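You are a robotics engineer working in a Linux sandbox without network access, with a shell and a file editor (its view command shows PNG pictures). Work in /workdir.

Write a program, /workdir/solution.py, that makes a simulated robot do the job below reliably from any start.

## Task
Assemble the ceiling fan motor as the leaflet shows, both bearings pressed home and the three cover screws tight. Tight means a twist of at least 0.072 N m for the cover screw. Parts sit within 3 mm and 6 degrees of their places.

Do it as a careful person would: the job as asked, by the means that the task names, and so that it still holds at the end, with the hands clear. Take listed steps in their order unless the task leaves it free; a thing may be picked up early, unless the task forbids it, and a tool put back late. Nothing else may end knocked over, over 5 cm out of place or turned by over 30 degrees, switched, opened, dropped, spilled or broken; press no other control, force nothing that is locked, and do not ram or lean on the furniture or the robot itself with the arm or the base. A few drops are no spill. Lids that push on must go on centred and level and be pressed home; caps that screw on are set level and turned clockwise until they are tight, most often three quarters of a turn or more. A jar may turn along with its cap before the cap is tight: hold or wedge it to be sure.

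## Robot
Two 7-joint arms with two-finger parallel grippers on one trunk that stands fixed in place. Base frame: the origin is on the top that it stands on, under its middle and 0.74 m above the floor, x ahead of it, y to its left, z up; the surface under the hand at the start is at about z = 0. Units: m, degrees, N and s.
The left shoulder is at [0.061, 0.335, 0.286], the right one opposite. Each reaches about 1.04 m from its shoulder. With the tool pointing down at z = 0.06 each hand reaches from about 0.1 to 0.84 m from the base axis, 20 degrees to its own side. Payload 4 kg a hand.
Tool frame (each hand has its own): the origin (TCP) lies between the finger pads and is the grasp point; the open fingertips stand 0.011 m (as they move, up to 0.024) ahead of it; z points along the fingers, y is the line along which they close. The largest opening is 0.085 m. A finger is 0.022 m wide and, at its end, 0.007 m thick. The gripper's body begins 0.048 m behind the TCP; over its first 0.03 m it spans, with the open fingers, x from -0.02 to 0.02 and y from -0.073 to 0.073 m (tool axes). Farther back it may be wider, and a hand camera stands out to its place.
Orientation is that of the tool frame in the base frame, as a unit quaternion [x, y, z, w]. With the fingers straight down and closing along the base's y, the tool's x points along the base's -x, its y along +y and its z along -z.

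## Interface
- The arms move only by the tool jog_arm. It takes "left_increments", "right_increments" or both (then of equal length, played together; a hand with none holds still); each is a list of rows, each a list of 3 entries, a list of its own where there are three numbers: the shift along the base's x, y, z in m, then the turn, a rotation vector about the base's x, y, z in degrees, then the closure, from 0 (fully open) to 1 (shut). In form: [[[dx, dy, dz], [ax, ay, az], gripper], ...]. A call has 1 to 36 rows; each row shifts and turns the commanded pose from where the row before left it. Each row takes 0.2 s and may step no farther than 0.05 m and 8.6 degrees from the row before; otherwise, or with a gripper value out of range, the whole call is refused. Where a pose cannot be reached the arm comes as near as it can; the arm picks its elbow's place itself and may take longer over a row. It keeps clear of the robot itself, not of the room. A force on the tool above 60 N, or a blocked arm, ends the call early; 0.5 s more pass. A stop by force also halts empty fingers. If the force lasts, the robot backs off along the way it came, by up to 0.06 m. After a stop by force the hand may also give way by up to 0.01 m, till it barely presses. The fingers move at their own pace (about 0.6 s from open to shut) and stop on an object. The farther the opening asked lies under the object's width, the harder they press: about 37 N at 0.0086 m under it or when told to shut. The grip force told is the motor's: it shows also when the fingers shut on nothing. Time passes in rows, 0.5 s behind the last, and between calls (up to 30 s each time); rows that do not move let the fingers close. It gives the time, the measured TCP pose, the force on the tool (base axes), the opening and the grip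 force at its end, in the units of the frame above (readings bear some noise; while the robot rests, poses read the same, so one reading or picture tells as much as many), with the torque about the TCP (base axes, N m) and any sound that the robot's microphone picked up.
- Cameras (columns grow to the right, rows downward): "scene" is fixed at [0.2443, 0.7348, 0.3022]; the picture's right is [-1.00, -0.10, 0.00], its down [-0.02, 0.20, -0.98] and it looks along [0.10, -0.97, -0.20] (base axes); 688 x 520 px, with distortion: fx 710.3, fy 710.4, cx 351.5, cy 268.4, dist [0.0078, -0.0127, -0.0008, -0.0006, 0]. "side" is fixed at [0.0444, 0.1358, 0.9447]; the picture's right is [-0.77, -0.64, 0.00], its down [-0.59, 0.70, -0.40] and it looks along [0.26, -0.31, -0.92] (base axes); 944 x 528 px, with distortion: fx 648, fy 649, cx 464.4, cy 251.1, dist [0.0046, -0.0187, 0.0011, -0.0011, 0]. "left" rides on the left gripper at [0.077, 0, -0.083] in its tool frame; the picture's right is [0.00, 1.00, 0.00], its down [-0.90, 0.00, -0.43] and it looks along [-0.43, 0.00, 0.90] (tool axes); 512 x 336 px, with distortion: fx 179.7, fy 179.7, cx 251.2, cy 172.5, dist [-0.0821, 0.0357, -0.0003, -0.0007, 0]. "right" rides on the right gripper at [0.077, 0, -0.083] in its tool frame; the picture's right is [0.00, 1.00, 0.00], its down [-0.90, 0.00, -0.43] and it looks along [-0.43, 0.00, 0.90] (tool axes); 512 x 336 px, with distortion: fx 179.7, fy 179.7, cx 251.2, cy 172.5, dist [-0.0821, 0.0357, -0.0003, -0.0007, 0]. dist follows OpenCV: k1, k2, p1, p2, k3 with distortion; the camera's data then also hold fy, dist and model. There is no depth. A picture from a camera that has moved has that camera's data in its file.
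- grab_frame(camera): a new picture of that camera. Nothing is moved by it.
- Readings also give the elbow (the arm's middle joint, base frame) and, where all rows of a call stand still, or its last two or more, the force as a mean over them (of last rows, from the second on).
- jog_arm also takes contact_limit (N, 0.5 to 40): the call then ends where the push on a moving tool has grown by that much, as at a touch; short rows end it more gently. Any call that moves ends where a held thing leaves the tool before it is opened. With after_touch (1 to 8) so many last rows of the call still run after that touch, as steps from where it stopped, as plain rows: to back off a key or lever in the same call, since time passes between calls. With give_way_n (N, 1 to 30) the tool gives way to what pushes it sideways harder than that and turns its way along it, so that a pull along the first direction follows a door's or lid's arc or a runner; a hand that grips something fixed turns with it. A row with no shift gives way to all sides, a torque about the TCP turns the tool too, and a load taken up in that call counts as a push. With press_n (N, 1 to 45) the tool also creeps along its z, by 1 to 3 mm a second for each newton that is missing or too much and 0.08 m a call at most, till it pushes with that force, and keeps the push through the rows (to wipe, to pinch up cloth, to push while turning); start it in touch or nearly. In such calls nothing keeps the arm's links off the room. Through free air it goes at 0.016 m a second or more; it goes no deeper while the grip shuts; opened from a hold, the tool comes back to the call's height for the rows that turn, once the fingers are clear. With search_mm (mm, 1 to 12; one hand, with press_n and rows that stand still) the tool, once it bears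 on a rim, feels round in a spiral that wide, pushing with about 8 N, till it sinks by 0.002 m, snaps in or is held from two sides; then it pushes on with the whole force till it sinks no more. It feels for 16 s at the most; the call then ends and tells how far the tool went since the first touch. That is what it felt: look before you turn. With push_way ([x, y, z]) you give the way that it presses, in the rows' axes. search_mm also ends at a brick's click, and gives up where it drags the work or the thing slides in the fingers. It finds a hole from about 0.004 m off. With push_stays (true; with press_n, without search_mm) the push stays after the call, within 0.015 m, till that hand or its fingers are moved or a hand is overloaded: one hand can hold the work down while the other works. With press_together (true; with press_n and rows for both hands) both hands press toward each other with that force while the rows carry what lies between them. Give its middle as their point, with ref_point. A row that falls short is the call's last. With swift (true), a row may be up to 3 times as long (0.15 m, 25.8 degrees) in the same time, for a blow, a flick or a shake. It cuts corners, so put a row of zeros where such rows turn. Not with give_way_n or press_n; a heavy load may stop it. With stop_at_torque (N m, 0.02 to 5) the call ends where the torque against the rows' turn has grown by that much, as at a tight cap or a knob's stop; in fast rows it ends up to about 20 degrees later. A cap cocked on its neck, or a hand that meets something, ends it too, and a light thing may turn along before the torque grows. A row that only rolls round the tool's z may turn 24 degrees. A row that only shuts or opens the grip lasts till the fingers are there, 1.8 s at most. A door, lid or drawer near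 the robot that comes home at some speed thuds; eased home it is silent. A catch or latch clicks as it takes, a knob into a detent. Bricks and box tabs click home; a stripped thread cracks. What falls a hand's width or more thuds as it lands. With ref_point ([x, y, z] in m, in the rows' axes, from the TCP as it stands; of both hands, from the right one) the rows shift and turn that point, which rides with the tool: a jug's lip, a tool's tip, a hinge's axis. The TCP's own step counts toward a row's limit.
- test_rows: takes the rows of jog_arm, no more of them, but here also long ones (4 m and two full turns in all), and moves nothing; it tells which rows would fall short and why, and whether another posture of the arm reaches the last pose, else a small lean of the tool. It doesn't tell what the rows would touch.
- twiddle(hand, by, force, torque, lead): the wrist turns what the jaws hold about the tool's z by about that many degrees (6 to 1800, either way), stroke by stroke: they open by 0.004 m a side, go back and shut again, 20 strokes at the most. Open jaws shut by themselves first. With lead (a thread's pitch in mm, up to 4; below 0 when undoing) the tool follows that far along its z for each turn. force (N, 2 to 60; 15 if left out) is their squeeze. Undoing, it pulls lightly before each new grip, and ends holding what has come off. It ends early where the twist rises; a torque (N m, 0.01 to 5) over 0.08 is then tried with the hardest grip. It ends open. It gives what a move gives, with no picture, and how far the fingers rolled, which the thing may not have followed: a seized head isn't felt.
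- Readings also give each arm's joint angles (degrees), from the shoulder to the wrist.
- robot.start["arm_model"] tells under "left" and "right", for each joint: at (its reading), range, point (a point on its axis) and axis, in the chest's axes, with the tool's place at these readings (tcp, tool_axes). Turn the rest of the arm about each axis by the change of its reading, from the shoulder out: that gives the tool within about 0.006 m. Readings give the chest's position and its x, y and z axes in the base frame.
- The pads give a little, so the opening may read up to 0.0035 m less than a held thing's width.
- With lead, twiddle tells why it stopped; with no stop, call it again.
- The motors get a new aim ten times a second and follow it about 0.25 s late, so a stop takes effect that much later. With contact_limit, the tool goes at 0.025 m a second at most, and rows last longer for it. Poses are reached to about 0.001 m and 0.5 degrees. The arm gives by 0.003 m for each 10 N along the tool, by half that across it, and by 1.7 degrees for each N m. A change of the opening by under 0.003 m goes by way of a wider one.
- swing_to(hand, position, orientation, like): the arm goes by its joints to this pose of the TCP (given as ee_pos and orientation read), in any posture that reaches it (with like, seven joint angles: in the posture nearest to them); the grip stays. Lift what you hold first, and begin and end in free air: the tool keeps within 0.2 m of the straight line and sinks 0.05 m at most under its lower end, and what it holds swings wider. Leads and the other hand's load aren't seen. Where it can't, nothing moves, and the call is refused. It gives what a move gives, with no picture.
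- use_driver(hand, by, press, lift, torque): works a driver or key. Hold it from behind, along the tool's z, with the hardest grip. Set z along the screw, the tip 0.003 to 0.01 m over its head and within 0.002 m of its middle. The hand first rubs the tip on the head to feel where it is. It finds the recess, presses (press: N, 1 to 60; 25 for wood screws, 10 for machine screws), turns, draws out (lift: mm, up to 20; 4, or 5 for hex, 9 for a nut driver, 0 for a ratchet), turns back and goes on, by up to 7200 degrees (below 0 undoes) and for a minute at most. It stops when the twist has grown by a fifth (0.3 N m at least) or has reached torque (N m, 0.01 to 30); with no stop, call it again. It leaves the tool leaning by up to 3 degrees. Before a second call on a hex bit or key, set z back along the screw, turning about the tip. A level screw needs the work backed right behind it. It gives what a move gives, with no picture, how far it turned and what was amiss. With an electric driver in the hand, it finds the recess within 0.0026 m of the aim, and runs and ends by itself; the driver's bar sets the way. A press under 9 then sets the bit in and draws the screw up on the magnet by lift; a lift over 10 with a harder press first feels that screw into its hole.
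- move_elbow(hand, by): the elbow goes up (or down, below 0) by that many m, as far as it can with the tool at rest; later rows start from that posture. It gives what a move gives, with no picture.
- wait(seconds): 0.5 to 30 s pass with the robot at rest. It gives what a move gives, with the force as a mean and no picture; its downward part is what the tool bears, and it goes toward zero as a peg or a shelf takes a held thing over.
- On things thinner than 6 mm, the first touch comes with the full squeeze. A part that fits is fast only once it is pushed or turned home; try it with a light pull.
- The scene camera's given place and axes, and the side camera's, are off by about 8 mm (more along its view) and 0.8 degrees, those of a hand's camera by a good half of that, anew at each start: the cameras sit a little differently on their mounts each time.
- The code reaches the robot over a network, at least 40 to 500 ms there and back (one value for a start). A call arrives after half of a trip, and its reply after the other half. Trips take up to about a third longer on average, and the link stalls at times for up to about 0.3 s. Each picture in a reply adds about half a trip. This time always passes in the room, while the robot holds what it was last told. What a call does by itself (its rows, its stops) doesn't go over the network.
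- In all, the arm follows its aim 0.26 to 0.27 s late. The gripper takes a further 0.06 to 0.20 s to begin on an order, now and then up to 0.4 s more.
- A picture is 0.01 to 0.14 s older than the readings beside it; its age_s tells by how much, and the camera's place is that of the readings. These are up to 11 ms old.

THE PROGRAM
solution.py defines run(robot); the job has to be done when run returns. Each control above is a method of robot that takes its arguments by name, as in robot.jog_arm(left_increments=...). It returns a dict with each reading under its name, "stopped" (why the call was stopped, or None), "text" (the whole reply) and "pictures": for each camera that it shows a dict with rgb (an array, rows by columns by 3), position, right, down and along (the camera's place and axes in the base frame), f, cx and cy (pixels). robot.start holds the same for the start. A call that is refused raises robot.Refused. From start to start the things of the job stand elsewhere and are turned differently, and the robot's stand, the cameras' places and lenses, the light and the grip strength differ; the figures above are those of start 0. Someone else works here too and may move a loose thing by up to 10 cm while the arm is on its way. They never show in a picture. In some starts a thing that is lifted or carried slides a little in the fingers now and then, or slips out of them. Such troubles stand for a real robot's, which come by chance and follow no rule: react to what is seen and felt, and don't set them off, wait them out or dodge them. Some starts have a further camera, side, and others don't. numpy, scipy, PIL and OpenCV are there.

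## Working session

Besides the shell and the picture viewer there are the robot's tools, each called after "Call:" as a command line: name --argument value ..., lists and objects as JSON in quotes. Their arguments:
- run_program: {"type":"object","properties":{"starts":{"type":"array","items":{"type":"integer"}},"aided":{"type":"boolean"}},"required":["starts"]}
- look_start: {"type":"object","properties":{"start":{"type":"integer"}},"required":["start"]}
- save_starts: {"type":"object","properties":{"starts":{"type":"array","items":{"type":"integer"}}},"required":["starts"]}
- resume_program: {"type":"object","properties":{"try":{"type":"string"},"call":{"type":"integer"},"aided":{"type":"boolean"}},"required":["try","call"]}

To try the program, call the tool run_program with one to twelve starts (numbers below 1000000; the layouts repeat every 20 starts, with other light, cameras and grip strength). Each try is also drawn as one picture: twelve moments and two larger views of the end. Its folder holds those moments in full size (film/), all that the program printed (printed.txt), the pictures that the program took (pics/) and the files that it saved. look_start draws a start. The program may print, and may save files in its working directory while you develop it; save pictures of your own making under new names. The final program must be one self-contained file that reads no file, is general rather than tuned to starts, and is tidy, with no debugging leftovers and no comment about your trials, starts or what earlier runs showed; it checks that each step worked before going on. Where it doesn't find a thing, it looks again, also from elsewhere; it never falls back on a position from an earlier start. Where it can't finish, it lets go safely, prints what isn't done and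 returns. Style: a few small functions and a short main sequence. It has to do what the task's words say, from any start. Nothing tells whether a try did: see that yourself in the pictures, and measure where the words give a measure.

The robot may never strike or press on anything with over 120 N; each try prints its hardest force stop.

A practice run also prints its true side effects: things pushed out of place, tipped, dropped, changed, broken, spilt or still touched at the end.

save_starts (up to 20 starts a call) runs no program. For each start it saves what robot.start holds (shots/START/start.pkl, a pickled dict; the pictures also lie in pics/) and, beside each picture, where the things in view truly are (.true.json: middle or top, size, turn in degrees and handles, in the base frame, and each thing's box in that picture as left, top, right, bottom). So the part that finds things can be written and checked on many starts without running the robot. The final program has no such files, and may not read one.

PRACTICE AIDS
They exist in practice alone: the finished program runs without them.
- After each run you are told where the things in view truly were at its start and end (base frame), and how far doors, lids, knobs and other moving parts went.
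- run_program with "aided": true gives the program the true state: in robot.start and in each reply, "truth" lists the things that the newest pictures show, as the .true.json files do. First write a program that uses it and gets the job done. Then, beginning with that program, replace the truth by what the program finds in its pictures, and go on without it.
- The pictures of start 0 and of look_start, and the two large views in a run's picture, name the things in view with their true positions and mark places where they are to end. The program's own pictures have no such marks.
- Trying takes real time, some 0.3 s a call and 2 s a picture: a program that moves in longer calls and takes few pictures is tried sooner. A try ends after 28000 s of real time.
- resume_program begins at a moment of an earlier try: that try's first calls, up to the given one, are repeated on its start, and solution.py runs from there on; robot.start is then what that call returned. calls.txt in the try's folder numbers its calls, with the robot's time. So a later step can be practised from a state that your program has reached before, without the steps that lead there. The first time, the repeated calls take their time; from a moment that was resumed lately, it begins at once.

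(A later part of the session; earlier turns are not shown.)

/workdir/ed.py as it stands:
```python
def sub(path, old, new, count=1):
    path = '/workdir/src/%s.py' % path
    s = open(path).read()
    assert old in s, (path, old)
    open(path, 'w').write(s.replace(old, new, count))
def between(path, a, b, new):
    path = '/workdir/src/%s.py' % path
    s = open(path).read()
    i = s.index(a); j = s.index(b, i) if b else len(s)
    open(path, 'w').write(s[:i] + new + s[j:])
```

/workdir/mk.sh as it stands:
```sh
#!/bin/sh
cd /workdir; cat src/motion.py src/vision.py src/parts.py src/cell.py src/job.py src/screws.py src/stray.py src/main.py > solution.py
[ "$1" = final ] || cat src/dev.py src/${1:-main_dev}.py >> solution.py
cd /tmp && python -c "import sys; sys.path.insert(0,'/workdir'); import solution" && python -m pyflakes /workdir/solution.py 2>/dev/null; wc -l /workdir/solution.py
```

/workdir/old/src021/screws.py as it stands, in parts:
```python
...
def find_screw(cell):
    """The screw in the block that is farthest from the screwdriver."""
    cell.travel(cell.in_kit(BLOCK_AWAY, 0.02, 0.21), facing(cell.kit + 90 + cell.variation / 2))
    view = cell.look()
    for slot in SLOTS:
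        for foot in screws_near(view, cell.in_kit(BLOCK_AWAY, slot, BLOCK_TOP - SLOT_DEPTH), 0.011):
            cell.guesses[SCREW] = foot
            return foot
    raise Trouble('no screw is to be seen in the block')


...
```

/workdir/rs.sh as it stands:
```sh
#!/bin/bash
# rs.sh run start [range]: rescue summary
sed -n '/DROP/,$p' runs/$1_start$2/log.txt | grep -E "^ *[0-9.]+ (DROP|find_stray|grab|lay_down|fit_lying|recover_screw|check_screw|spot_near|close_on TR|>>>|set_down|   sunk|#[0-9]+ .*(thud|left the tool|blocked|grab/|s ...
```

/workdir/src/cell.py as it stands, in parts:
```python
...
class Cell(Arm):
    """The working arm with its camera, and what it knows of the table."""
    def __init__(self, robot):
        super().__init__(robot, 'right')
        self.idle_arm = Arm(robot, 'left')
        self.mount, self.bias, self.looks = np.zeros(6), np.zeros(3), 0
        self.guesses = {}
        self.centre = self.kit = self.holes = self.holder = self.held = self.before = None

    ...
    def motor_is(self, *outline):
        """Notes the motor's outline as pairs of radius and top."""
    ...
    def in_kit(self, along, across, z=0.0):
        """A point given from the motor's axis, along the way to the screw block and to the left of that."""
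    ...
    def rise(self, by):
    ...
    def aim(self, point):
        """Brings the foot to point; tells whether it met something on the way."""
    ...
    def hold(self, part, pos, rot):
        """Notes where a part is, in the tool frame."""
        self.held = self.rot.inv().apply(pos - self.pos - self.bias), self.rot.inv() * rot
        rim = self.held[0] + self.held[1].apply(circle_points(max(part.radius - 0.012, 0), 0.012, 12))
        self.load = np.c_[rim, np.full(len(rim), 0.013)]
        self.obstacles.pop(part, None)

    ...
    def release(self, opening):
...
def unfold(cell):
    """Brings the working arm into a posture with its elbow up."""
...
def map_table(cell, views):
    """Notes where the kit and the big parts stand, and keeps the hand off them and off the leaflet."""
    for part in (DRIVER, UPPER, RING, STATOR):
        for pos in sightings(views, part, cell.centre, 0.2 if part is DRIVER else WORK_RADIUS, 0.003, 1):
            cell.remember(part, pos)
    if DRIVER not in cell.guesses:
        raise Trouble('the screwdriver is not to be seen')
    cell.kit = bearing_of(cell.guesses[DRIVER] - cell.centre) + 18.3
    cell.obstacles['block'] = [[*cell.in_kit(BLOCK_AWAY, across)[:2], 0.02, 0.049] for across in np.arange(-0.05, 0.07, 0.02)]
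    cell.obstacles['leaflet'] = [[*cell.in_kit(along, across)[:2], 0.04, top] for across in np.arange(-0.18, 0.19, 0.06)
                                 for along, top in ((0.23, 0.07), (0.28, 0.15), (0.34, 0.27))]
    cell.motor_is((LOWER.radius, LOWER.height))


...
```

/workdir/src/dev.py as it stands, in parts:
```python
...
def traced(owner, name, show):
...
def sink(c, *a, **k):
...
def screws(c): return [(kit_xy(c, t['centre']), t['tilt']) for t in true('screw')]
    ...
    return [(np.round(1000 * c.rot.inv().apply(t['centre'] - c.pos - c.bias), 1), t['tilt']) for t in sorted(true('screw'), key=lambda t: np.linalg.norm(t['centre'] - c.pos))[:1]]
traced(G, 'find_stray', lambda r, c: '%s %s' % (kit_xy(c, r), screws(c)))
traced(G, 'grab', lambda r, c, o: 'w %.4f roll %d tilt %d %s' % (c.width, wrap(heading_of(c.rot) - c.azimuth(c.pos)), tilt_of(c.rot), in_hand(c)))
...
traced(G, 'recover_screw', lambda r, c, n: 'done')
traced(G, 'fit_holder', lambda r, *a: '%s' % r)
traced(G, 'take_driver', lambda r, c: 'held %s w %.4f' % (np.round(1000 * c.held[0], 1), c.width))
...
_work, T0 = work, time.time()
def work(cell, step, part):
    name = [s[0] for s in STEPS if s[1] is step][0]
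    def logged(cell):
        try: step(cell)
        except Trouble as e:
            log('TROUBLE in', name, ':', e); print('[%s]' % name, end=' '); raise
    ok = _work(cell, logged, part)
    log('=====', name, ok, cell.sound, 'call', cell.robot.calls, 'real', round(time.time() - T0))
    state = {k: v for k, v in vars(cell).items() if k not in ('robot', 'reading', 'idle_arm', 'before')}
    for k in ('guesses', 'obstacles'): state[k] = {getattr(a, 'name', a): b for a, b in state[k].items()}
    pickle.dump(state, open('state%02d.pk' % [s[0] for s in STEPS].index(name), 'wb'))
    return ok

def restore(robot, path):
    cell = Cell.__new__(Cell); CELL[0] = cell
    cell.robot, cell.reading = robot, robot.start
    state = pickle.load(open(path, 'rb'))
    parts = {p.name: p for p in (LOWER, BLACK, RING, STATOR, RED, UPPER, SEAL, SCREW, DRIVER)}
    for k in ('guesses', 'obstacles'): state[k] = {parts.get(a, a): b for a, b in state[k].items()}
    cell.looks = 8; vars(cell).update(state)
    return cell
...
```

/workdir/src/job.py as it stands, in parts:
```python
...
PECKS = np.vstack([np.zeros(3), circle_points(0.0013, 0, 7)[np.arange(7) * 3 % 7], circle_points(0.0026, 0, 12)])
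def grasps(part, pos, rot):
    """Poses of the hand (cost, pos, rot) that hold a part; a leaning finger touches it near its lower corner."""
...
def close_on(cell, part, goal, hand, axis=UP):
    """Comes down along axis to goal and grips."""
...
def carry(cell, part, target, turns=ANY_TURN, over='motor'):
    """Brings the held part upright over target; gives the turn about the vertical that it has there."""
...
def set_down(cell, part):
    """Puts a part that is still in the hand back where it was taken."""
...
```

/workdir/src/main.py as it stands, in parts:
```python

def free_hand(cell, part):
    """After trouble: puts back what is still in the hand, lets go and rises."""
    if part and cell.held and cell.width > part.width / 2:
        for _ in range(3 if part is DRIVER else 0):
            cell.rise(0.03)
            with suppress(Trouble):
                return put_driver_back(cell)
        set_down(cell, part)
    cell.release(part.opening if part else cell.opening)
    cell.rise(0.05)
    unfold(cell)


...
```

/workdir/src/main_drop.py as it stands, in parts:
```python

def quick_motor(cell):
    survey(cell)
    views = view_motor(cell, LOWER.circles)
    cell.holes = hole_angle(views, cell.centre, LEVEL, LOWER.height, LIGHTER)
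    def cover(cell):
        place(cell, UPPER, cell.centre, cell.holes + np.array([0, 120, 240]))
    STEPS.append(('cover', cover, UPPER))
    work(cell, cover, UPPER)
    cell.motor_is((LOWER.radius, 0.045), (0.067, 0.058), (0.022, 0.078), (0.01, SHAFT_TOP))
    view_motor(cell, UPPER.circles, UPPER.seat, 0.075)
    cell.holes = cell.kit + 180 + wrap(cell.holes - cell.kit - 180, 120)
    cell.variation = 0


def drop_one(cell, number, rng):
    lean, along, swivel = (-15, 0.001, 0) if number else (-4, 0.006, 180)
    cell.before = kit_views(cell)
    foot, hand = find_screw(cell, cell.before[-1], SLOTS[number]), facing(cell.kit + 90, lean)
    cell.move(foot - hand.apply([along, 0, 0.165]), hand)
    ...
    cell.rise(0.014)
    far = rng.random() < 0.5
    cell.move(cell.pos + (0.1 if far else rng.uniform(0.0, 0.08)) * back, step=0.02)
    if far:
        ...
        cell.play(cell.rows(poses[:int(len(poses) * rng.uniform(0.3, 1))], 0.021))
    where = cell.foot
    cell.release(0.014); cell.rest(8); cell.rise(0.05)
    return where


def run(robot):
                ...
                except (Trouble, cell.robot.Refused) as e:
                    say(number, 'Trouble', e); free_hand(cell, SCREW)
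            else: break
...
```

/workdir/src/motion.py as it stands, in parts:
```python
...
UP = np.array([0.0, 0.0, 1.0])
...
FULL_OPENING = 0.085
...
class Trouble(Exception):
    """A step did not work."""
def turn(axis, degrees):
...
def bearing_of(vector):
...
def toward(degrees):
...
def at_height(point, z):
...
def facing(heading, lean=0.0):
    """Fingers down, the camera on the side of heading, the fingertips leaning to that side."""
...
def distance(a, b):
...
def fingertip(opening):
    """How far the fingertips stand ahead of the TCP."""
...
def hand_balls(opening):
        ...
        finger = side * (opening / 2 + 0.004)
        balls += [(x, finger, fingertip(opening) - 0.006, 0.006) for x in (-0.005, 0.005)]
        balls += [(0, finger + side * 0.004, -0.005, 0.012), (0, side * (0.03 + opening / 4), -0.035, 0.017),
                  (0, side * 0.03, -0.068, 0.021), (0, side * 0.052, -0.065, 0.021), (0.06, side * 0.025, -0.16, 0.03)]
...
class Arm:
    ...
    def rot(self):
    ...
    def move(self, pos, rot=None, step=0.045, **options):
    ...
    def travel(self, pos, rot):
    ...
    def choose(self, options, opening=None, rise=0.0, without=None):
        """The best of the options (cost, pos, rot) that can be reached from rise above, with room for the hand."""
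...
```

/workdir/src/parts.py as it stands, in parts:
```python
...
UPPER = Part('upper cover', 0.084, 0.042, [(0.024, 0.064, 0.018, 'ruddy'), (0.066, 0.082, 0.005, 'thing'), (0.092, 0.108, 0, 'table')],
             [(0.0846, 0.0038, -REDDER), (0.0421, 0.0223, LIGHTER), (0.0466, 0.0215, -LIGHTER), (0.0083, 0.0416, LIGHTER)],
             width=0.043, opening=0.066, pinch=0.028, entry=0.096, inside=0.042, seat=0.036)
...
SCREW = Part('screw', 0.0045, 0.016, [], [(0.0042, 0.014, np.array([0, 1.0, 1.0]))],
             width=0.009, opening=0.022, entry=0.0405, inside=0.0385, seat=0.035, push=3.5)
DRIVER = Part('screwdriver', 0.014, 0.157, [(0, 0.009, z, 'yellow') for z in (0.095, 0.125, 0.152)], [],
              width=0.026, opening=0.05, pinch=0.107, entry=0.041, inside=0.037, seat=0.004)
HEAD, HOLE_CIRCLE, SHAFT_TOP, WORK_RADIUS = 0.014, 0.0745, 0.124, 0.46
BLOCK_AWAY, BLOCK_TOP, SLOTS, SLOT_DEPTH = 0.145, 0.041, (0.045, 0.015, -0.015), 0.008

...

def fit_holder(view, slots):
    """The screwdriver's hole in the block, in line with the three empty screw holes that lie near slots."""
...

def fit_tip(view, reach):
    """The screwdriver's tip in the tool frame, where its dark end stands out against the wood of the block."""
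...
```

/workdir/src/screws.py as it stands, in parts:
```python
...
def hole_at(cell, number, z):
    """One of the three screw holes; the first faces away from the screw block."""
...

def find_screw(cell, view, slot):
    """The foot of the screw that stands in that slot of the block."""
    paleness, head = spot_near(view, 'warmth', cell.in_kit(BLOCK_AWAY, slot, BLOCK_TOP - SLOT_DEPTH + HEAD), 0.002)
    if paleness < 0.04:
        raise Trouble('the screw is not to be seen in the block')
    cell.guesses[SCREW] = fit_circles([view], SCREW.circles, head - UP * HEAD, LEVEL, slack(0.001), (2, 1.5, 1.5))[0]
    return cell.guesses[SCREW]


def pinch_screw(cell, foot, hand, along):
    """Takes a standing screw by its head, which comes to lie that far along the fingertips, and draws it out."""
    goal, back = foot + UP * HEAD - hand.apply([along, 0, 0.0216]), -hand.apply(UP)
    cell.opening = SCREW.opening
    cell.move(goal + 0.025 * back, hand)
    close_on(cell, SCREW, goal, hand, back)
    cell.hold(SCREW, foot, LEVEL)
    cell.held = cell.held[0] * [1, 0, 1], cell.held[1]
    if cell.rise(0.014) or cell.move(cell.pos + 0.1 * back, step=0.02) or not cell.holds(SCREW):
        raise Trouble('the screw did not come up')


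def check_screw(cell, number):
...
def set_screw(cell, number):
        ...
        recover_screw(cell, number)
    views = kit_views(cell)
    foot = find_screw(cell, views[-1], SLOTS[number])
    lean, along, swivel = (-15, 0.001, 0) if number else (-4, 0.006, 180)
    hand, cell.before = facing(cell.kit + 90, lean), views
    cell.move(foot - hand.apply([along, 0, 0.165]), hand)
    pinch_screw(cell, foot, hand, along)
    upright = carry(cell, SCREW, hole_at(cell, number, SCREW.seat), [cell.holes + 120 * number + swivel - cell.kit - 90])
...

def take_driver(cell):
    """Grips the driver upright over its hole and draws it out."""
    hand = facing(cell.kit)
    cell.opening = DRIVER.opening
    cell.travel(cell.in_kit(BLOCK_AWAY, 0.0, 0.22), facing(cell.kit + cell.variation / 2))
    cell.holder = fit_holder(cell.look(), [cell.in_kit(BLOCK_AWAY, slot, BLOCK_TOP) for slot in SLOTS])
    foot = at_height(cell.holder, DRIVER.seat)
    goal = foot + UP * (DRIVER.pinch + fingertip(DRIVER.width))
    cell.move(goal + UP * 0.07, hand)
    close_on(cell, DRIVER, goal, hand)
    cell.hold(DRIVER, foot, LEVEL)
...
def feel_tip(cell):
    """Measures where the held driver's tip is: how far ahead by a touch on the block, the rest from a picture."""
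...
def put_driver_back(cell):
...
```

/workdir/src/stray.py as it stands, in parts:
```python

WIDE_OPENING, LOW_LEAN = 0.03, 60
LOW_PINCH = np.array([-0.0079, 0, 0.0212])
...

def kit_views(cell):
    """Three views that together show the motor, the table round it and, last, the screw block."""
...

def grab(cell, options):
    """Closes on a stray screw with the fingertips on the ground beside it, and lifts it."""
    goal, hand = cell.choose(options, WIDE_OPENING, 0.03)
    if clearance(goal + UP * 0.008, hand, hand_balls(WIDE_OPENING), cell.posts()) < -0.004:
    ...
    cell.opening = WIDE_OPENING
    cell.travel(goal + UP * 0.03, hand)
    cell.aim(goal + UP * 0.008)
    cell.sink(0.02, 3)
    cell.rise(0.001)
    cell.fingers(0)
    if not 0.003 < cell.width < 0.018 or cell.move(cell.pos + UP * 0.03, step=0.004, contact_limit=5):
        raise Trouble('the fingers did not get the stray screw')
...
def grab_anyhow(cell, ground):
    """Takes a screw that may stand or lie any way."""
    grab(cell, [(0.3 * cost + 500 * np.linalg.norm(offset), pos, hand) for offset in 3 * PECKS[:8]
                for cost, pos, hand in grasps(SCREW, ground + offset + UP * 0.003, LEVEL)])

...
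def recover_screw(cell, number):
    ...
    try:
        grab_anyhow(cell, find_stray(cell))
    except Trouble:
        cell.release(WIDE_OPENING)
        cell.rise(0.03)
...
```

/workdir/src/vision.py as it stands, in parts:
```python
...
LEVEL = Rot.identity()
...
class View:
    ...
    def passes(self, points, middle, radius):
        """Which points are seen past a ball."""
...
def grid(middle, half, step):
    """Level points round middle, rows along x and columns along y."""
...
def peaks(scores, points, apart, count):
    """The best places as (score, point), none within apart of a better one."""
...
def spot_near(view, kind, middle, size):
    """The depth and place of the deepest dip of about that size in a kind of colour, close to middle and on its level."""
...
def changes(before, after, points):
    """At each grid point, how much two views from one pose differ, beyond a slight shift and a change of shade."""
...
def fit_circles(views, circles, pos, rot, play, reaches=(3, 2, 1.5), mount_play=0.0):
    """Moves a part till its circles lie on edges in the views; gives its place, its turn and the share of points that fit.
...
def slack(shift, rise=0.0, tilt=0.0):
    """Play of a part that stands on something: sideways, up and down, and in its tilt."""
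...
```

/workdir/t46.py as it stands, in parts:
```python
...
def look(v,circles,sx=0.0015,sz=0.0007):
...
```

View /workdir/v/a.png

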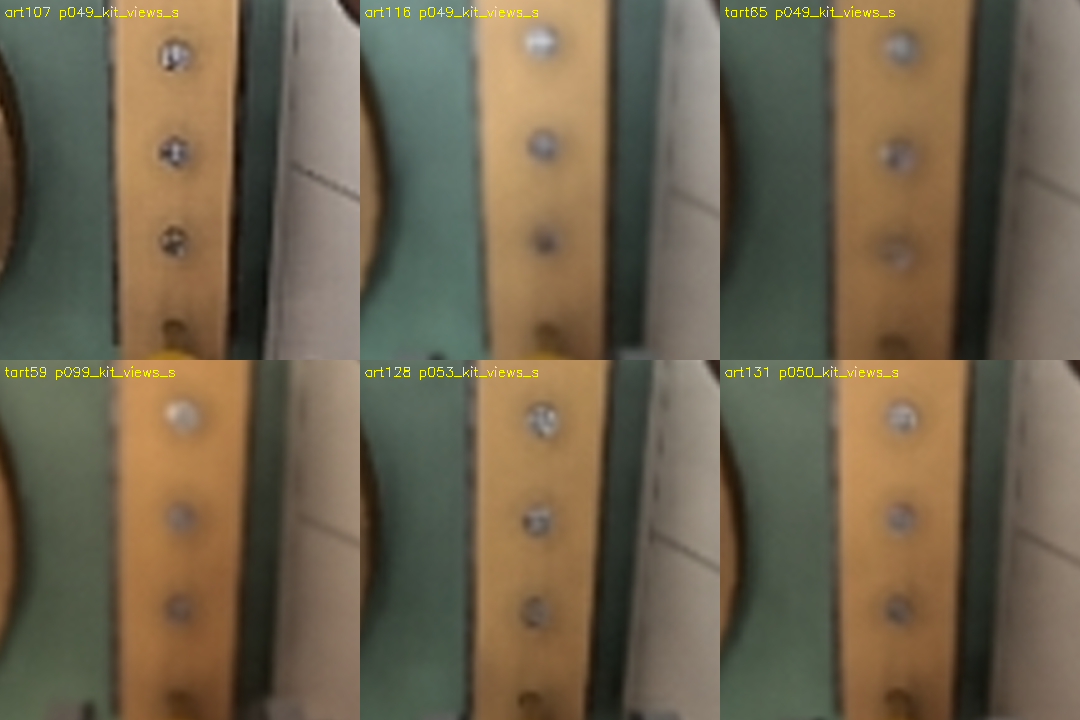

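```bash
cd /workdir && python - <<'E'
from ed import *
# the hand's links
sub('motion', """        balls += [(x, finger, fingertip(opening) - 0.006, 0.006) for x in (-0.005, 0.005)]
""", """        balls += [(edge * x, finger + side * out, fingertip(opening) - back, 0.006) for edge in (-1, 1)
                  for x, out, back in ((0.005, 0, 0.006), (0.009, 0.004, 0.033), (0.0135, 0.008, 0.043))]
""")
# block by its screws
between('parts', 'def fit_holder', 'def fit_tip', '')
sub('parts', "BLOCK_AWAY, BLOCK_TOP, SLOTS, SLOT_DEPTH = 0.145, 0.041, (0.045, 0.015, -0.015), 0.008",
    "BLOCK_AWAY, BLOCK_TOP, SLOTS, SLOT_DEPTH, HOLDER_ASIDE = 0.145, 0.041, (0.045, 0.015, -0.015), 0.008, -0.048")
sub('cell', "    cell.kit = bearing_of(cell.guesses[DRIVER] - cell.centre) + 18.3",
    "    cell.kit = bearing_of(cell.guesses[DRIVER] - cell.centre) - bearing_of([BLOCK_AWAY, HOLDER_ASIDE])")
between('screws', 'def find_screw', 'def pinch_screw', '''def find_screw(cell, view, slot):
    """The foot of the screw that stands in that slot of the block."""
    paleness, head = spot_near(view, 'warmth', cell.in_kit(BLOCK_AWAY, slot, BLOCK_TOP - SLOT_DEPTH + HEAD), 0.002)
    if paleness < 0.04:
        raise Trouble('the screw is not to be seen in the block')
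    return fit_circles([view], SCREW.circles, head - UP * HEAD, LEVEL, slack(0.001), (2, 1.5, 1.5))[0]


def find_block(cell):
    """Measures the block by its three screws; the screwdriver's hole lies in line with them."""
    cell.travel(cell.in_kit(BLOCK_AWAY - 0.03, SLOTS[1], 0.21), facing(cell.kit + cell.variation / 2))
    view = cell.look()
    first, middle, last = (find_screw(cell, view, slot) for slot in SLOTS)
    if abs(distance(first, last) - SLOTS[0] + SLOTS[2]) > 0.002 or distance(first + last, 2 * middle) > 0.003:
        raise Trouble('the screws in the block do not show clearly')
    middle = (first + middle + last) / 3
    cell.kit = bearing_of(middle - cell.centre) - bearing_of([BLOCK_AWAY, SLOTS[1]])
    cell.holder = middle + (HOLDER_ASIDE - SLOTS[1]) * toward(cell.kit + 90)


''')
sub('screws', """    views = kit_views(cell)
    foot = find_screw(cell, views[-1], SLOTS[number])
""", """    views = kit_views(cell, number)
    foot = cell.guesses[SCREW] = find_screw(cell, views[-1], SLOTS[number])
""")
between('screws', 'def take_driver', '    close_on(cell, DRIVER', '''def take_driver(cell):
    """Grips the driver upright over its hole and draws it out."""
    foot, hand = at_height(cell.holder, DRIVER.seat), facing(cell.kit)
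    goal = foot + UP * (DRIVER.pinch + fingertip(DRIVER.width))
    cell.opening = DRIVER.opening
    cell.travel(goal + UP * 0.07, hand)
''')
between('stray', 'def kit_views', 'def grab(', '''def kit_views(cell, number):
    """Three views that together show the motor, the table round it and, last, the block with that screw's slot."""
    cell.opening, views = SCREW.opening, []
    for along, across, swivel in ((0.06, -0.02, -90), (-0.03, 0.13, 90), (BLOCK_AWAY + 0.005, SLOTS[number] - 0.025, 90)):
        cell.travel(cell.in_kit(along, across, 0.21), facing(cell.kit + swivel))
        views.append(cell.look())
    return views


def outline_kit(cell, number):
    """Notes the motor, the block, the leaflet's foot and the other screws closely enough to put a finger beside them."""
    cell.motor_is((0.093, 0.022), (0.085, 0.042), (0.066, 0.047), (0.06, 0.052), (0.052, 0.058), (0.022, 0.078), (0.01, SHAFT_TOP))
    cell.obstacles['block'] = [[*cell.in_kit(BLOCK_AWAY + along, across)[:2], 0.01, BLOCK_TOP]
                               for along in (-0.008, 0.008) for across in np.linspace(-0.057, 0.057, 20)]
    cell.obstacles['foot'] = [[*cell.in_kit(LEAFLET_FOOT + 0.03, across)[:2], 0.03, 0.01] for across in np.arange(-0.18, 0.19, 0.02)]
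    others = [hole_at(cell, n, 0) if n < number else cell.in_kit(BLOCK_AWAY, SLOTS[n]) for n in {0, 1, 2} - {number}]
    cell.obstacles['screws'] = [[*other[:2], SCREW.radius, 0.05] for other in others]


def find_stray(cell, number):
    """The ground under the screw: where the kit looks changed since it was taken, or else at its slot."""
    points, slot = grid(cell.in_kit(0, 0.05), 0.27, 0.001), at_height(cell.guesses[SCREW], BLOCK_TOP)
    for x, y, radius, top in cell.obstacles['motor'] + cell.obstacles['block']:
        points[..., 2] = np.maximum(points[..., 2], top * (np.hypot(points[..., 0] - x, points[..., 1] - y) < radius))
    ignored = [(at_height(screw, 0.047), 0.007) for screw in (slot, *cell.obstacles['screws'])] + [(slot + UP * 0.013, 0.011)]
    ignored += [(at_height(cell.holder, z), 0.009) for z in (0.045, 0.055, 0.065)] + [(at_height(cell.holder, z), 0.02) for z in (0.09, 0.12, 0.15)]
    raised, change = points + UP * 0.004, 0.0
    for before, after in zip(cell.before, kit_views(cell, number)):
        change = change + changes(before, after, raised) * np.all([after.passes(raised, *ball) for ball in ignored], 0)
    near = (np.linalg.norm(points - cell.in_kit(0, 0.05), axis=-1) < 0.27) & ((points - cell.centre) @ toward(cell.kit) < LEAFLET_FOOT)
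    strength, ground = peaks(change * near, points, 0, 1)[0]
    return ground if strength > 0.35 else slot


def poke_out(cell, along, across):
    """Pushes a screw out of the gap behind the block, too narrow for a finger, with the tip of the screwdriver."""
    start = cell.in_kit(np.clip(along, BLOCK_AWAY + 0.024, LEAFLET_FOOT - 0.003), across - 0.02, 0.002)
    take_driver(cell)
    feel_tip(cell)
    carry(cell, DRIVER, start, [cell.kit], 'leaflet')
    cell.aim(start + UP * 0.045)
    cell.sink(0.045, 3, 0.004)
    cell.move(cell.pos + (0.125 - across) * toward(cell.kit + 90) + UP * 0.0005, step=0.003, contact_limit=5)
    cell.rise(0.07)
    put_driver_back(cell)


''')
sub('stray', "WIDE_OPENING, LOW_LEAN = 0.03, 60", "WIDE_OPENING, LOW_LEAN, LEAFLET_FOOT = 0.03, 60, 0.179")
sub('stray', """    cell.travel(goal + UP * 0.03, hand)
    cell.aim(goal + UP * 0.008)
    cell.sink(0.02, 3)
""", """    cell.travel(goal + UP * 0.05, hand)
    cell.aim(goal + UP * 0.045)
    cell.aim(goal + UP * 0.008)
    cell.sink(0.02, 3)
""")
sub('stray', "cell.choose(options, WIDE_OPENING, 0.03)", "cell.choose(options, WIDE_OPENING, 0.05)")
sub('stray', "cell.move(cell.pos + UP * 0.03, step=0.004, contact_limit=5)", "cell.move(cell.pos + UP * 0.045, step=0.004, contact_limit=5)")
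sub('stray', """for offset in 3 * PECKS[:8]
                for cost, pos, hand in grasps(SCREW, ground + offset + UP * 0.003, LEVEL)])""", """for offset in 3 * PECKS
                for cost, pos, hand in grasps(SCREW, ground + offset + UP * 0.003, turn('z', cell.kit))])""")
sub('stray', """    try:
        grab_anyhow(cell, find_stray(cell))
""", """    ground = find_stray(cell, number)
    along, across, _ = turn('z', -cell.kit).apply(ground - cell.centre)
    if along > BLOCK_AWAY + 0.018 and -0.085 < across < 0.085:
        poke_out(cell, along, across)
        ground = find_stray(cell, number)
    try:
        grab_anyhow(cell, ground)
""")
# the hand knows what it holds
sub('cell', "self.centre = self.kit = self.holes = self.holder = self.held = self.before = None",
    "self.centre = self.kit = self.holes = self.holder = self.part = self.held = self.before = None")
sub('cell', "        self.held = self.rot.inv().apply(pos - self.pos - self.bias), self.rot.inv() * rot\n",
    "        self.part, self.held = part, (self.rot.inv().apply(pos - self.pos - self.bias), self.rot.inv() * rot)\n")
between('main', 'def free_hand', None, '''def free_hand(cell):
    """After trouble: puts back what is still in the hand, lets go and rises."""
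    if cell.held and cell.width > cell.part.width / 2:
        for _ in range(3 if cell.part is DRIVER else 0):
            cell.rise(0.03)
            with suppress(Trouble):
                return put_driver_back(cell)
        set_down(cell, cell.part)
    cell.release(min(cell.width + 0.02, FULL_OPENING))
    cell.rise(0.05)
    unfold(cell)


def work(cell, step):
    """Does a step; after trouble it starts anew, looking and gripping from other sides. Tells whether it was done."""
    for variation in (0, 30, -30, 50, 0, 15, -15, -50):
        cell.variation = variation
        try:
            step(cell)
            return True
        except (Trouble, cell.robot.Refused) as trouble:
            print('Trouble:', trouble)
            free_hand(cell)
    return False


STEPS = [('find the parts', survey),
         ('press the black bearing home', fit_black_bearing),
         ('fit the rotor ring', fit_ring),
         ('fit the stator', fit_stator),
         ('press the red bearing home', fit_red_bearing),
         ('fit the upper cover', fit_upper_cover),
         ('find the screws', find_block),
         *[(f'set screw {n + 1}', partial(set_screw, number=n)) for n in range(3)],
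         *[(f'tighten screw {n + 1}', partial(tighten, number=n)) for n in range(3)],
         ('put the screwdriver back', return_driver),
         ('fit the dust seal', fit_seal)]


def run(robot):
    cell = Cell(robot)
    for index, (_, step) in enumerate(STEPS):
        if not work(cell, step):
            print('Not done:', '; '.join(name for name, _ in STEPS[index:]))
            break
    else:
        print('The motor is assembled.')
    cell.move(at_height(cell.pos, max(cell.pos[2], 0.3)))
''')
sub('dev', "traced(G, 'find_stray', lambda r, c: ", "traced(G, 'find_stray', lambda r, c, n: ")
sub('dev', "traced(G, 'fit_holder', lambda r, *a: '%s' % r)", "traced(G, 'find_block', lambda r, c: '%s %.1f' % (c.holder, c.kit))\nSTEPS[6] = STEPS[6][0], find_block\ntraced(G, 'poke_out', lambda r, c, a, b: '%s' % screws(c))")
sub('dev', "def work(cell, step, part):", "def work(cell, step):")
sub('dev', "_work(cell, logged, part)", "_work(cell, logged)")
sub('dev', "('robot', 'reading', 'idle_arm', 'before')}", "('robot', 'reading', 'idle_arm', 'before', 'part')}")
sub('dev', "cell.looks = 8; vars", "cell.looks = 8; cell.part = DRIVER; cell.before = None; vars")
E
grep -n "spot_near" src/*.py | cut -c1-120
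```

```text
src/dev.py:82:traced(G, 'spot_near', lambda r, v, k, m, *a: '%s %.3f %s' % (callers(1), r[0], np.round(1000 * (r[1] - m)
src/screws.py:16:    paleness, head = spot_near(view, 'warmth', cell.in_kit(BLOCK_AWAY, slot, BLOCK_TOP - SLOT_DEPTH + H
src/vision.py:118:def spot_near(view, kind, middle, size):
```

```bash
cd /workdir && python - <<'E'
from ed import *
sub('main', "cell.release(min(cell.width + 0.02, FULL_OPENING))", "cell.release(cell.opening or min(cell.width + 0.02, FULL_OPENING))")
sub('main_drop', "STEPS.append(('cover', cover, UPPER))\n    work(cell, cover, UPPER)", "STEPS.append(('cover', cover))\n    work(cell, cover)")
sub('main_drop', "    cell.variation = 0\n\n\ndef drop_one", "    work(cell, find_block)\n    cell.variation = 0\n\n\ndef drop_one")
sub('main_drop', "kit_views(cell)", "kit_views(cell, number)")
sub('main_drop', "    cell.move(foot - hand.apply([along, 0, 0.165]), hand)\n", "    cell.guesses[SCREW] = foot\n    cell.move(foot - hand.apply([along, 0, 0.165]), hand)\n")
between('main_drop', "    far = rng.random()", "    where = cell.foot\n    cell.release(0.014)", """    mode = (number + rng.shift) % 3
    a, c, z = [(rng.uniform(0.105, 0.118), rng.uniform(-0.005, 0.035), 0.055), (0.174, rng.uniform(0, 0.06), 0.055), (rng.uniform(0.19, 0.21), rng.uniform(-0.04, 0.03), 0.12)][mode]
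    cell.rise(z - cell.foot[2] + 0.001)
    cell.move(cell.pos + cell.in_kit(a, c, z) - cell.foot, step=0.01, contact_limit=5)
""")
sub('main_drop', "    try:\n        quick_motor", "    rng = type('R', (), dict(uniform=rng.uniform, shift=int(rng.integers(3))))\n    try:\n        quick_motor")
sub('main_drop', "free_hand(cell, SCREW)", "free_hand(cell)")
E
./mk.sh main_drop; sed -i 's/(DROP|find_stray|/(DROP|poke_out|take_driver|feel_tip|find_stray|/; s/thud|left the tool|/thud|passed its|poke_out|left the tool|/' rs.sh
```

```text
1629 /workdir/solution.py
```

Call:
run_program --starts '[124,103,122,0,129,8]' --aided true

```text
start 124: the program ran to its end; ended at 991 s after 632 calls; force stops 0; side effects: none; picture: runs/037_start124/film.png
truly, at the start (base frame, m): rotor ring middle [0.263, -0.294, 0.009], turned -158.0 degrees; wound stator middle [0.472, -0.374, 0.056], turned -107.0 degrees; upper motor cover middle [0.369, 0.144, 0.021], turned -82.0 degrees; grey dust seal middle [0.102, -0.246, 0.005], turned 139.0 degrees; small black bearing middle [0.159, 0.043, 0.005], turned -87.0 degrees; large red bearing middle [0.229, -0.145, 0.006], turned -35.0 degrees; cover screw middle [0.505, -0.035, 0.041], turned -90.0 degrees; cover screw middle [0.505, -0.065, 0.041], turned -90.0 degrees; cover screw middle [0.505, -0.095, 0.041], turned -90.0 degrees; yellow screwdriver middle [0.505, -0.128, 0.083], turned -90.0 degrees; stator block middle [0.45, -0.29, 0.008], turned -90.0 degrees; yellow sleeve middle [0.32, 0.31, 0.03], turned -90.0 degrees; black sleeve middle [0.32, 0.35, 0.03], turned -90.0 degrees; ceiling fan motor leaflet middle [0.633, -0.068, 0.133], turned -90.0 degrees; lower motor cover middle [0.36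, -0.08, 0.018], turned -90.0 degrees; red sleeve middle [0.32, 0.39, 0.03], turned -90.0 degrees
truly, at the end (base frame, m): rotor ring middle [0.263, -0.294, 0.009], turned -158.0 degrees; wound stator middle [0.472, -0.374, 0.056], turned -107.0 degrees; upper motor cover middle [0.358, -0.08, 0.057], turned -91.0 degrees; grey dust seal middle [0.102, -0.246, 0.005], turned 139.0 degrees; small black bearing middle [0.159, 0.043, 0.005], turned -87.0 degrees; large red bearing middle [0.229, -0.145, 0.006], turned -35.0 degrees; cover screw middle [0.285, -0.079, 0.043], turned -91.0 degrees; cover screw middle [0.54, 0.025, 0.004], turned 38.0 degrees; cover screw middle [0.505, -0.095, 0.041], turned -90.0 degrees; yellow screwdriver middle [0.506, -0.129, 0.083], turned -97.0 degrees; stator block middle [0.45, -0.29, 0.008], turned -90.0 degrees; large stator middle [0.36, 0.57, 0.061], turned -90.0 degrees; ceiling fan motor leaflet middle [0.637, -0.068, 0.133], turned -91.0 degrees; lower motor cover middle [0.359, -0.08, 0.018], turned -91.0 degrees
0 Trouble the fingers did not get the stray screw
0 ok 622.3
1 Trouble the fingers did not get the stray screw
1 Trouble the fingers did not get the stray screw
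1 Trouble the fingers did not get the stray screw

start 103: the program ran to its end; ended at 520 s after 346 calls; force stops 0; side effects: none; picture: runs/037_start103/film.png
truly, at the start (base frame, m): rotor ring middle [0.57, -0.62, 0.009], turned 57.0 degrees; wound stator middle [0.703, -0.347, 0.056], turned -118.0 degrees; upper motor cover middle [0.375, -0.161, 0.021], turned 57.0 degrees; grey dust seal middle [0.591, -0.45, 0.005], turned -77.0 degrees; small black bearing middle [0.345, -0.43, 0.005], turned 101.0 degrees; large red bearing middle [0.439, -0.487, 0.006], turned -173.0 degrees; cover screw middle [0.594, -0.163, 0.041], turned -45.0 degrees; cover screw middle [0.615, -0.184, 0.041], turned -45.0 degrees; cover screw middle [0.636, -0.205, 0.041], turned -45.0 degrees; yellow sleeve middle [0.219, -0.049, 0.03], turned -45.0 degrees; black sleeve middle [0.191, -0.021, 0.03], turned -45.0 degrees; red sleeve middle [0.163, 0.007, 0.03], turned -45.0 degrees; shielded bearing middle [0.24, 0.099, 0.005], turned -45.0 degrees; sleeve rack middle [0.177, -0.007, 0.014], turned -45.0 degrees; blue sleeve middle [0.134, 0.035, 0.03], turned -45.0 degrees; yellow screwdriver middle [0.66, -0.228, 0.083], turned -45.0 degrees
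truly, at the end (base frame, m): rotor ring middle [0.57, -0.62, 0.009], turned 57.0 degrees; wound stator middle [0.703, -0.347, 0.056], turned -118.0 degrees; upper motor cover middle [0.522, -0.296, 0.057], turned 80.0 degrees; grey dust seal middle [0.591, -0.45, 0.005], turned -77.0 degrees; small black bearing middle [0.345, -0.43, 0.005], turned 101.0 degrees; large red bearing middle [0.439, -0.487, 0.006], turned -173.0 degrees; cover screw middle [0.577, -0.1, 0.003], turned -78.0 degrees; cover screw middle [0.615, -0.184, 0.041], turned -45.0 degrees; cover screw middle [0.636, -0.205, 0.041], turned -45.0 degrees; yellow screwdriver middle [0.66, -0.229, 0.083], turned -45.0 degrees; lower motor cover middle [0.523, -0.297, 0.018], turned -45.0 degrees; stator leaflet middle [0.257, 0.356, 0.133], turned -45.0 degrees; ceiling fan motor leaflet middle [0.71, -0.093, 0.133], turned -45.0 degrees; shielded bearing middle [0.24, 0.099, 0.005], turned -45.0 degrees
0 Trouble the fingers did not get the stray screw
0 Trouble the fingers did not get the stray screw
0 Trouble the fingers did not get the stray screw

start 122: the program ran to its end; ended at 771 s after 521 calls; force stops 0; side effects: none; picture: runs/037_start122/film.png
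truly, at the start (base frame, m): rotor ring middle [0.187, -0.592, 0.009], turned 164.0 degrees; wound stator middle [0.459, -0.609, 0.056], turned -86.0 degrees; upper motor cover middle [0.423, -0.142, 0.021], turned -79.0 degrees; grey dust seal middle [0.151, -0.381, 0.005], turned 120.0 degrees; small black bearing middle [0.288, -0.184, 0.005], turned 179.0 degrees; large red bearing middle [0.207, -0.23, 0.006], turned -36.0 degrees; cover screw middle [0.505, -0.335, 0.041], turned -90.0 degrees; cover screw middle [0.505, -0.365, 0.041], turned -90.0 degrees; cover screw middle [0.505, -0.395, 0.041], turned -90.0 degrees; yellow screwdriver middle [0.505, -0.428, 0.083], turned -90.0 degrees; stator block middle [0.473, -0.518, 0.008], turned -91.0 degrees; ceiling fan motor leaflet middle [0.637, -0.38, 0.133], turned -90.0 degrees; shielded bearing middle [0.44, 0.1, 0.005], turned -90.0 degrees; yellow sleeve middle [0.32, 0.01, 0.03], turned -90.0 degrees; lower motor cover middle [0.36, -0.38, 0.018], turned -90.0 degrees; black sleeve middle [0.32, 0.05, 0.03], turned -90.0 degrees
truly, at the end (base frame, m): rotor ring middle [0.187, -0.592, 0.009], turned 164.0 degrees; wound stator middle [0.459, -0.609, 0.056], turned -86.0 degrees; upper motor cover middle [0.36, -0.378, 0.057], turned -91.0 degrees; grey dust seal middle [0.151, -0.381, 0.005], turned 120.0 degrees; small black bearing middle [0.288, -0.184, 0.005], turned 179.0 degrees; large red bearing middle [0.207, -0.23, 0.006], turned -36.0 degrees; cover screw middle [0.287, -0.376, 0.044], turned -109.0 degrees; cover screw middle [0.536, -0.277, 0.004], turned -166.0 degrees; cover screw middle [0.505, -0.395, 0.041], turned -90.0 degrees; yellow screwdriver middle [0.505, -0.428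, 0.083], turned -91.0 degrees; ceiling fan motor leaflet middle [0.638, -0.381, 0.133], turned -90.0 degrees; lower motor cover middle [0.36, -0.38, 0.018], turned -90.0 degrees; stator block middle [0.473, -0.518, 0.008], turned -91.0 degrees
0 ok 420.1
1 Trouble the fingers did not get the stray screw
1 Trouble the fingers did not get the stray screw
1 Trouble the fingers did not get the stray screw

start 0: the program ran to its end; ended at 785 s after 512 calls; force stops 0; side effects: none; picture: runs/037_start0/film.png
truly, at the start (base frame, m): rotor ring middle [0.251, -0.306, 0.009], turned 102.0 degrees; wound stator middle [0.43, -0.264, 0.061], turned -81.0 degrees; upper motor cover middle [0.415, 0.145, 0.021], turned -70.0 degrees; grey dust seal middle [0.231, -0.133, 0.005], turned 180.0 degrees; small black bearing middle [0.201, 0.006, 0.005], turned 68.0 degrees; large red bearing middle [0.187, 0.086, 0.006], turned 75.0 degrees; cover screw middle [0.505, -0.035, 0.041], turned -90.0 degrees; cover screw middle [0.505, -0.065, 0.041], turned -90.0 degrees; cover screw middle [0.505, -0.095, 0.041], turned -90.0 degrees; yellow screwdriver middle [0.505, -0.128, 0.083], turned -90.0 degrees; stator block middle [0.43, -0.264, 0.008], turned -81.0 degrees; ceiling fan motor leaflet middle [0.637, -0.08, 0.133], turned -90.0 degrees; lower motor cover middle [0.36, -0.08, 0.018], turned -90.0 degrees; yellow sleeve middle [0.32, 0.31, 0.03], turned -90.0 degrees; black sleeve middle [0.32, 0.35, 0.03], turned -90.0 degrees; shielded bearing middle [0.44, 0.4, 0.005], turned -90.0 degrees
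truly, at the end (base frame, m): rotor ring middle [0.251, -0.306, 0.009], turned 102.0 degrees; wound stator middle [0.43, -0.264, 0.061], turned -81.0 degrees; upper motor cover middle [0.359, -0.079, 0.057], turned -90.0 degrees; grey dust seal middle [0.231, -0.133, 0.005], turned 180.0 degrees; small black bearing middle [0.201, 0.006, 0.005], turned 68.0 degrees; large red bearing middle [0.187, 0.086, 0.006], turned 75.0 degrees; cover screw middle [0.286, -0.08, 0.043], turned -67.0 degrees; cover screw middle [0.539, 0.035, 0.004], turned 165.0 degrees; cover screw middle [0.505, -0.095, 0.041], turned -90.0 degrees; yellow screwdriver middle [0.508, -0.127, 0.082], turned -90.0 degrees; stator block middle [0.43, -0.264, 0.008], turned -81.0 degrees; ceiling fan motor leaflet middle [0.638, -0.08, 0.133], turned -90.0 degrees; large stator middle [0.36, 0.57, 0.061], turned -90.0 degrees; lower motor cover middle [0.36, -0.08, 0.018], turned -90.0 degrees
0 ok 425.5
1 Trouble the fingers did not get the stray screw
1 Trouble the fingers did not get the stray screw
1 Trouble the fingers did not get the stray screw

start 129: the program ran to its end; ended at 868 s after 514 calls; force stops 0; side effects: none; picture: runs/037_start129/film.png
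truly, at the start (base frame, m): rotor ring middle [0.589, -0.619, 0.009], turned -111.0 degrees; wound stator middle [0.736, -0.399, 0.061], turned -35.0 degrees; upper motor cover middle [0.385, -0.112, 0.021], turned -34.0 degrees; grey dust seal middle [0.495, -0.445, 0.005], turned -78.0 degrees; small black bearing middle [0.311, -0.338, 0.005], turned 167.0 degrees; large red bearing middle [0.221, -0.361, 0.006], turned 129.0 degrees; lower motor cover middle [0.523, -0.297, 0.018], turned -45.0 degrees; yellow screwdriver middle [0.66, -0.228, 0.083], turned -45.0 degrees; ceiling fan motor leaflet middle [0.717, -0.1, 0.133], turned -43.0 degrees; yellow sleeve middle [0.219, -0.049, 0.03], turned -45.0 degrees; stator block middle [0.736, -0.399, 0.008], turned -35.0 degrees; black sleeve middle [0.191, -0.021, 0.03], turned -45.0 degrees; shielded bearing middle [0.24, 0.099, 0.005], turned -45.0 degrees; red sleeve middle [0.163, 0.007, 0.03], turned -45.0 degrees
truly, at the end (base frame, m): rotor ring middle [0.589, -0.619, 0.009], turned -111.0 degrees; wound stator middle [0.736, -0.399, 0.061], turned -35.0 degrees; upper motor cover middle [0.524, -0.296, 0.057], turned -45.0 degrees; grey dust seal middle [0.495, -0.445, 0.005], turned -78.0 degrees; small black bearing middle [0.311, -0.338, 0.005], turned 167.0 degrees; large red bearing middle [0.221, -0.361, 0.006], turned 129.0 degrees; cover screw middle [0.564, -0.101, 0.004], turned -38.0 degrees; cover screw middle [0.636, -0.205, 0.041], turned -45.0 degrees; yellow screwdriver middle [0.661, -0.228, 0.083], turned -45.0 degrees; lower motor cover middle [0.523, -0.296, 0.018], turned -45.0 degrees; stator leaflet middle [0.257, 0.356, 0.133], turned -45.0 degrees; ceiling fan motor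 leaflet middle [0.718, -0.1, 0.133], turned -43.0 degrees; shielded bearing middle [0.24, 0.099, 0.005], turned -45.0 degrees; stator block middle [0.736, -0.399, 0.008], turned -35.0 degrees
0 ok 459.7
1 Trouble the fingers did not get the stray screw
1 Trouble the fingers did not get the stray screw
1 Trouble the fingers did not get the stray screw

start 8: the program ran to its end; ended at 997 s after 624 calls; force stops 0; side effects: none; picture: runs/037_start8/film.png
truly, at the start (base frame, m): rotor ring middle [0.163, -0.57, 0.009], turned 28.0 degrees; wound stator middle [0.415, -0.609, 0.056], turned 65.0 degrees; upper motor cover middle [0.411, -0.178, 0.021], turned 81.0 degrees; grey dust seal middle [0.133, -0.398, 0.005], turned 57.0 degrees; small black bearing middle [0.251, -0.238, 0.005], turned -26.0 degrees; large red bearing middle [0.174, -0.312, 0.006], turned 140.0 degrees; cover screw middle [0.505, -0.335, 0.041], turned -90.0 degrees; cover screw middle [0.505, -0.365, 0.041], turned -90.0 degrees; cover screw middle [0.505, -0.395, 0.041], turned -90.0 degrees; yellow screwdriver middle [0.505, -0.428, 0.083], turned -90.0 degrees; stator block middle [0.471, -0.532, 0.008], turned -107.0 degrees; ceiling fan motor leaflet middle [0.637, -0.38, 0.133], turned -90.0 degrees; lower motor cover middle [0.36, -0.38, 0.018], turned -90.0 degrees; yellow sleeve middle [0.32, 0.01, 0.03], turned -90.0 degrees; black sleeve middle [0.32, 0.05, 0.03], turned -90.0 degrees; red sleeve middle [0.32, 0.09, 0.03], turned -90.0 degrees
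truly, at the end (base frame, m): rotor ring middle [0.163, -0.57, 0.009], turned 28.0 degrees; wound stator middle [0.415, -0.609, 0.056], turned 65.0 degrees; upper motor cover middle [0.361, -0.38, 0.057], turned 30.0 degrees; grey dust seal middle [0.133, -0.398, 0.005], turned 57.0 degrees; small black bearing middle [0.251, -0.238, 0.005], turned -26.0 degrees; large red bearing middle [0.174, -0.312, 0.006], turned 140.0 degrees; cover screw middle [0.286, -0.381, 0.043], turned 51.0 degrees; cover screw middle [0.505, -0.395, 0.041], turned -90.0 degrees; yellow screwdriver middle [0.508, -0.429, 0.082], turned -90.0 degrees; ceiling fan motor leaflet middle [0.641, -0.381, 0.133], turned -91.0 degrees; lower motor cover middle [0.36, -0.38, 0.018], turned -90.0 degrees; stator block middle [0.471, -0.532, 0.008], turned -107.0 degrees
0 Trouble the fingers did not get the stray screw
0 ok 717.4
1 Trouble the fingers did not get the stray screw
1 Trouble the fingers did not get the stray screw
1 Trouble the fingers did not get the stray screw
```

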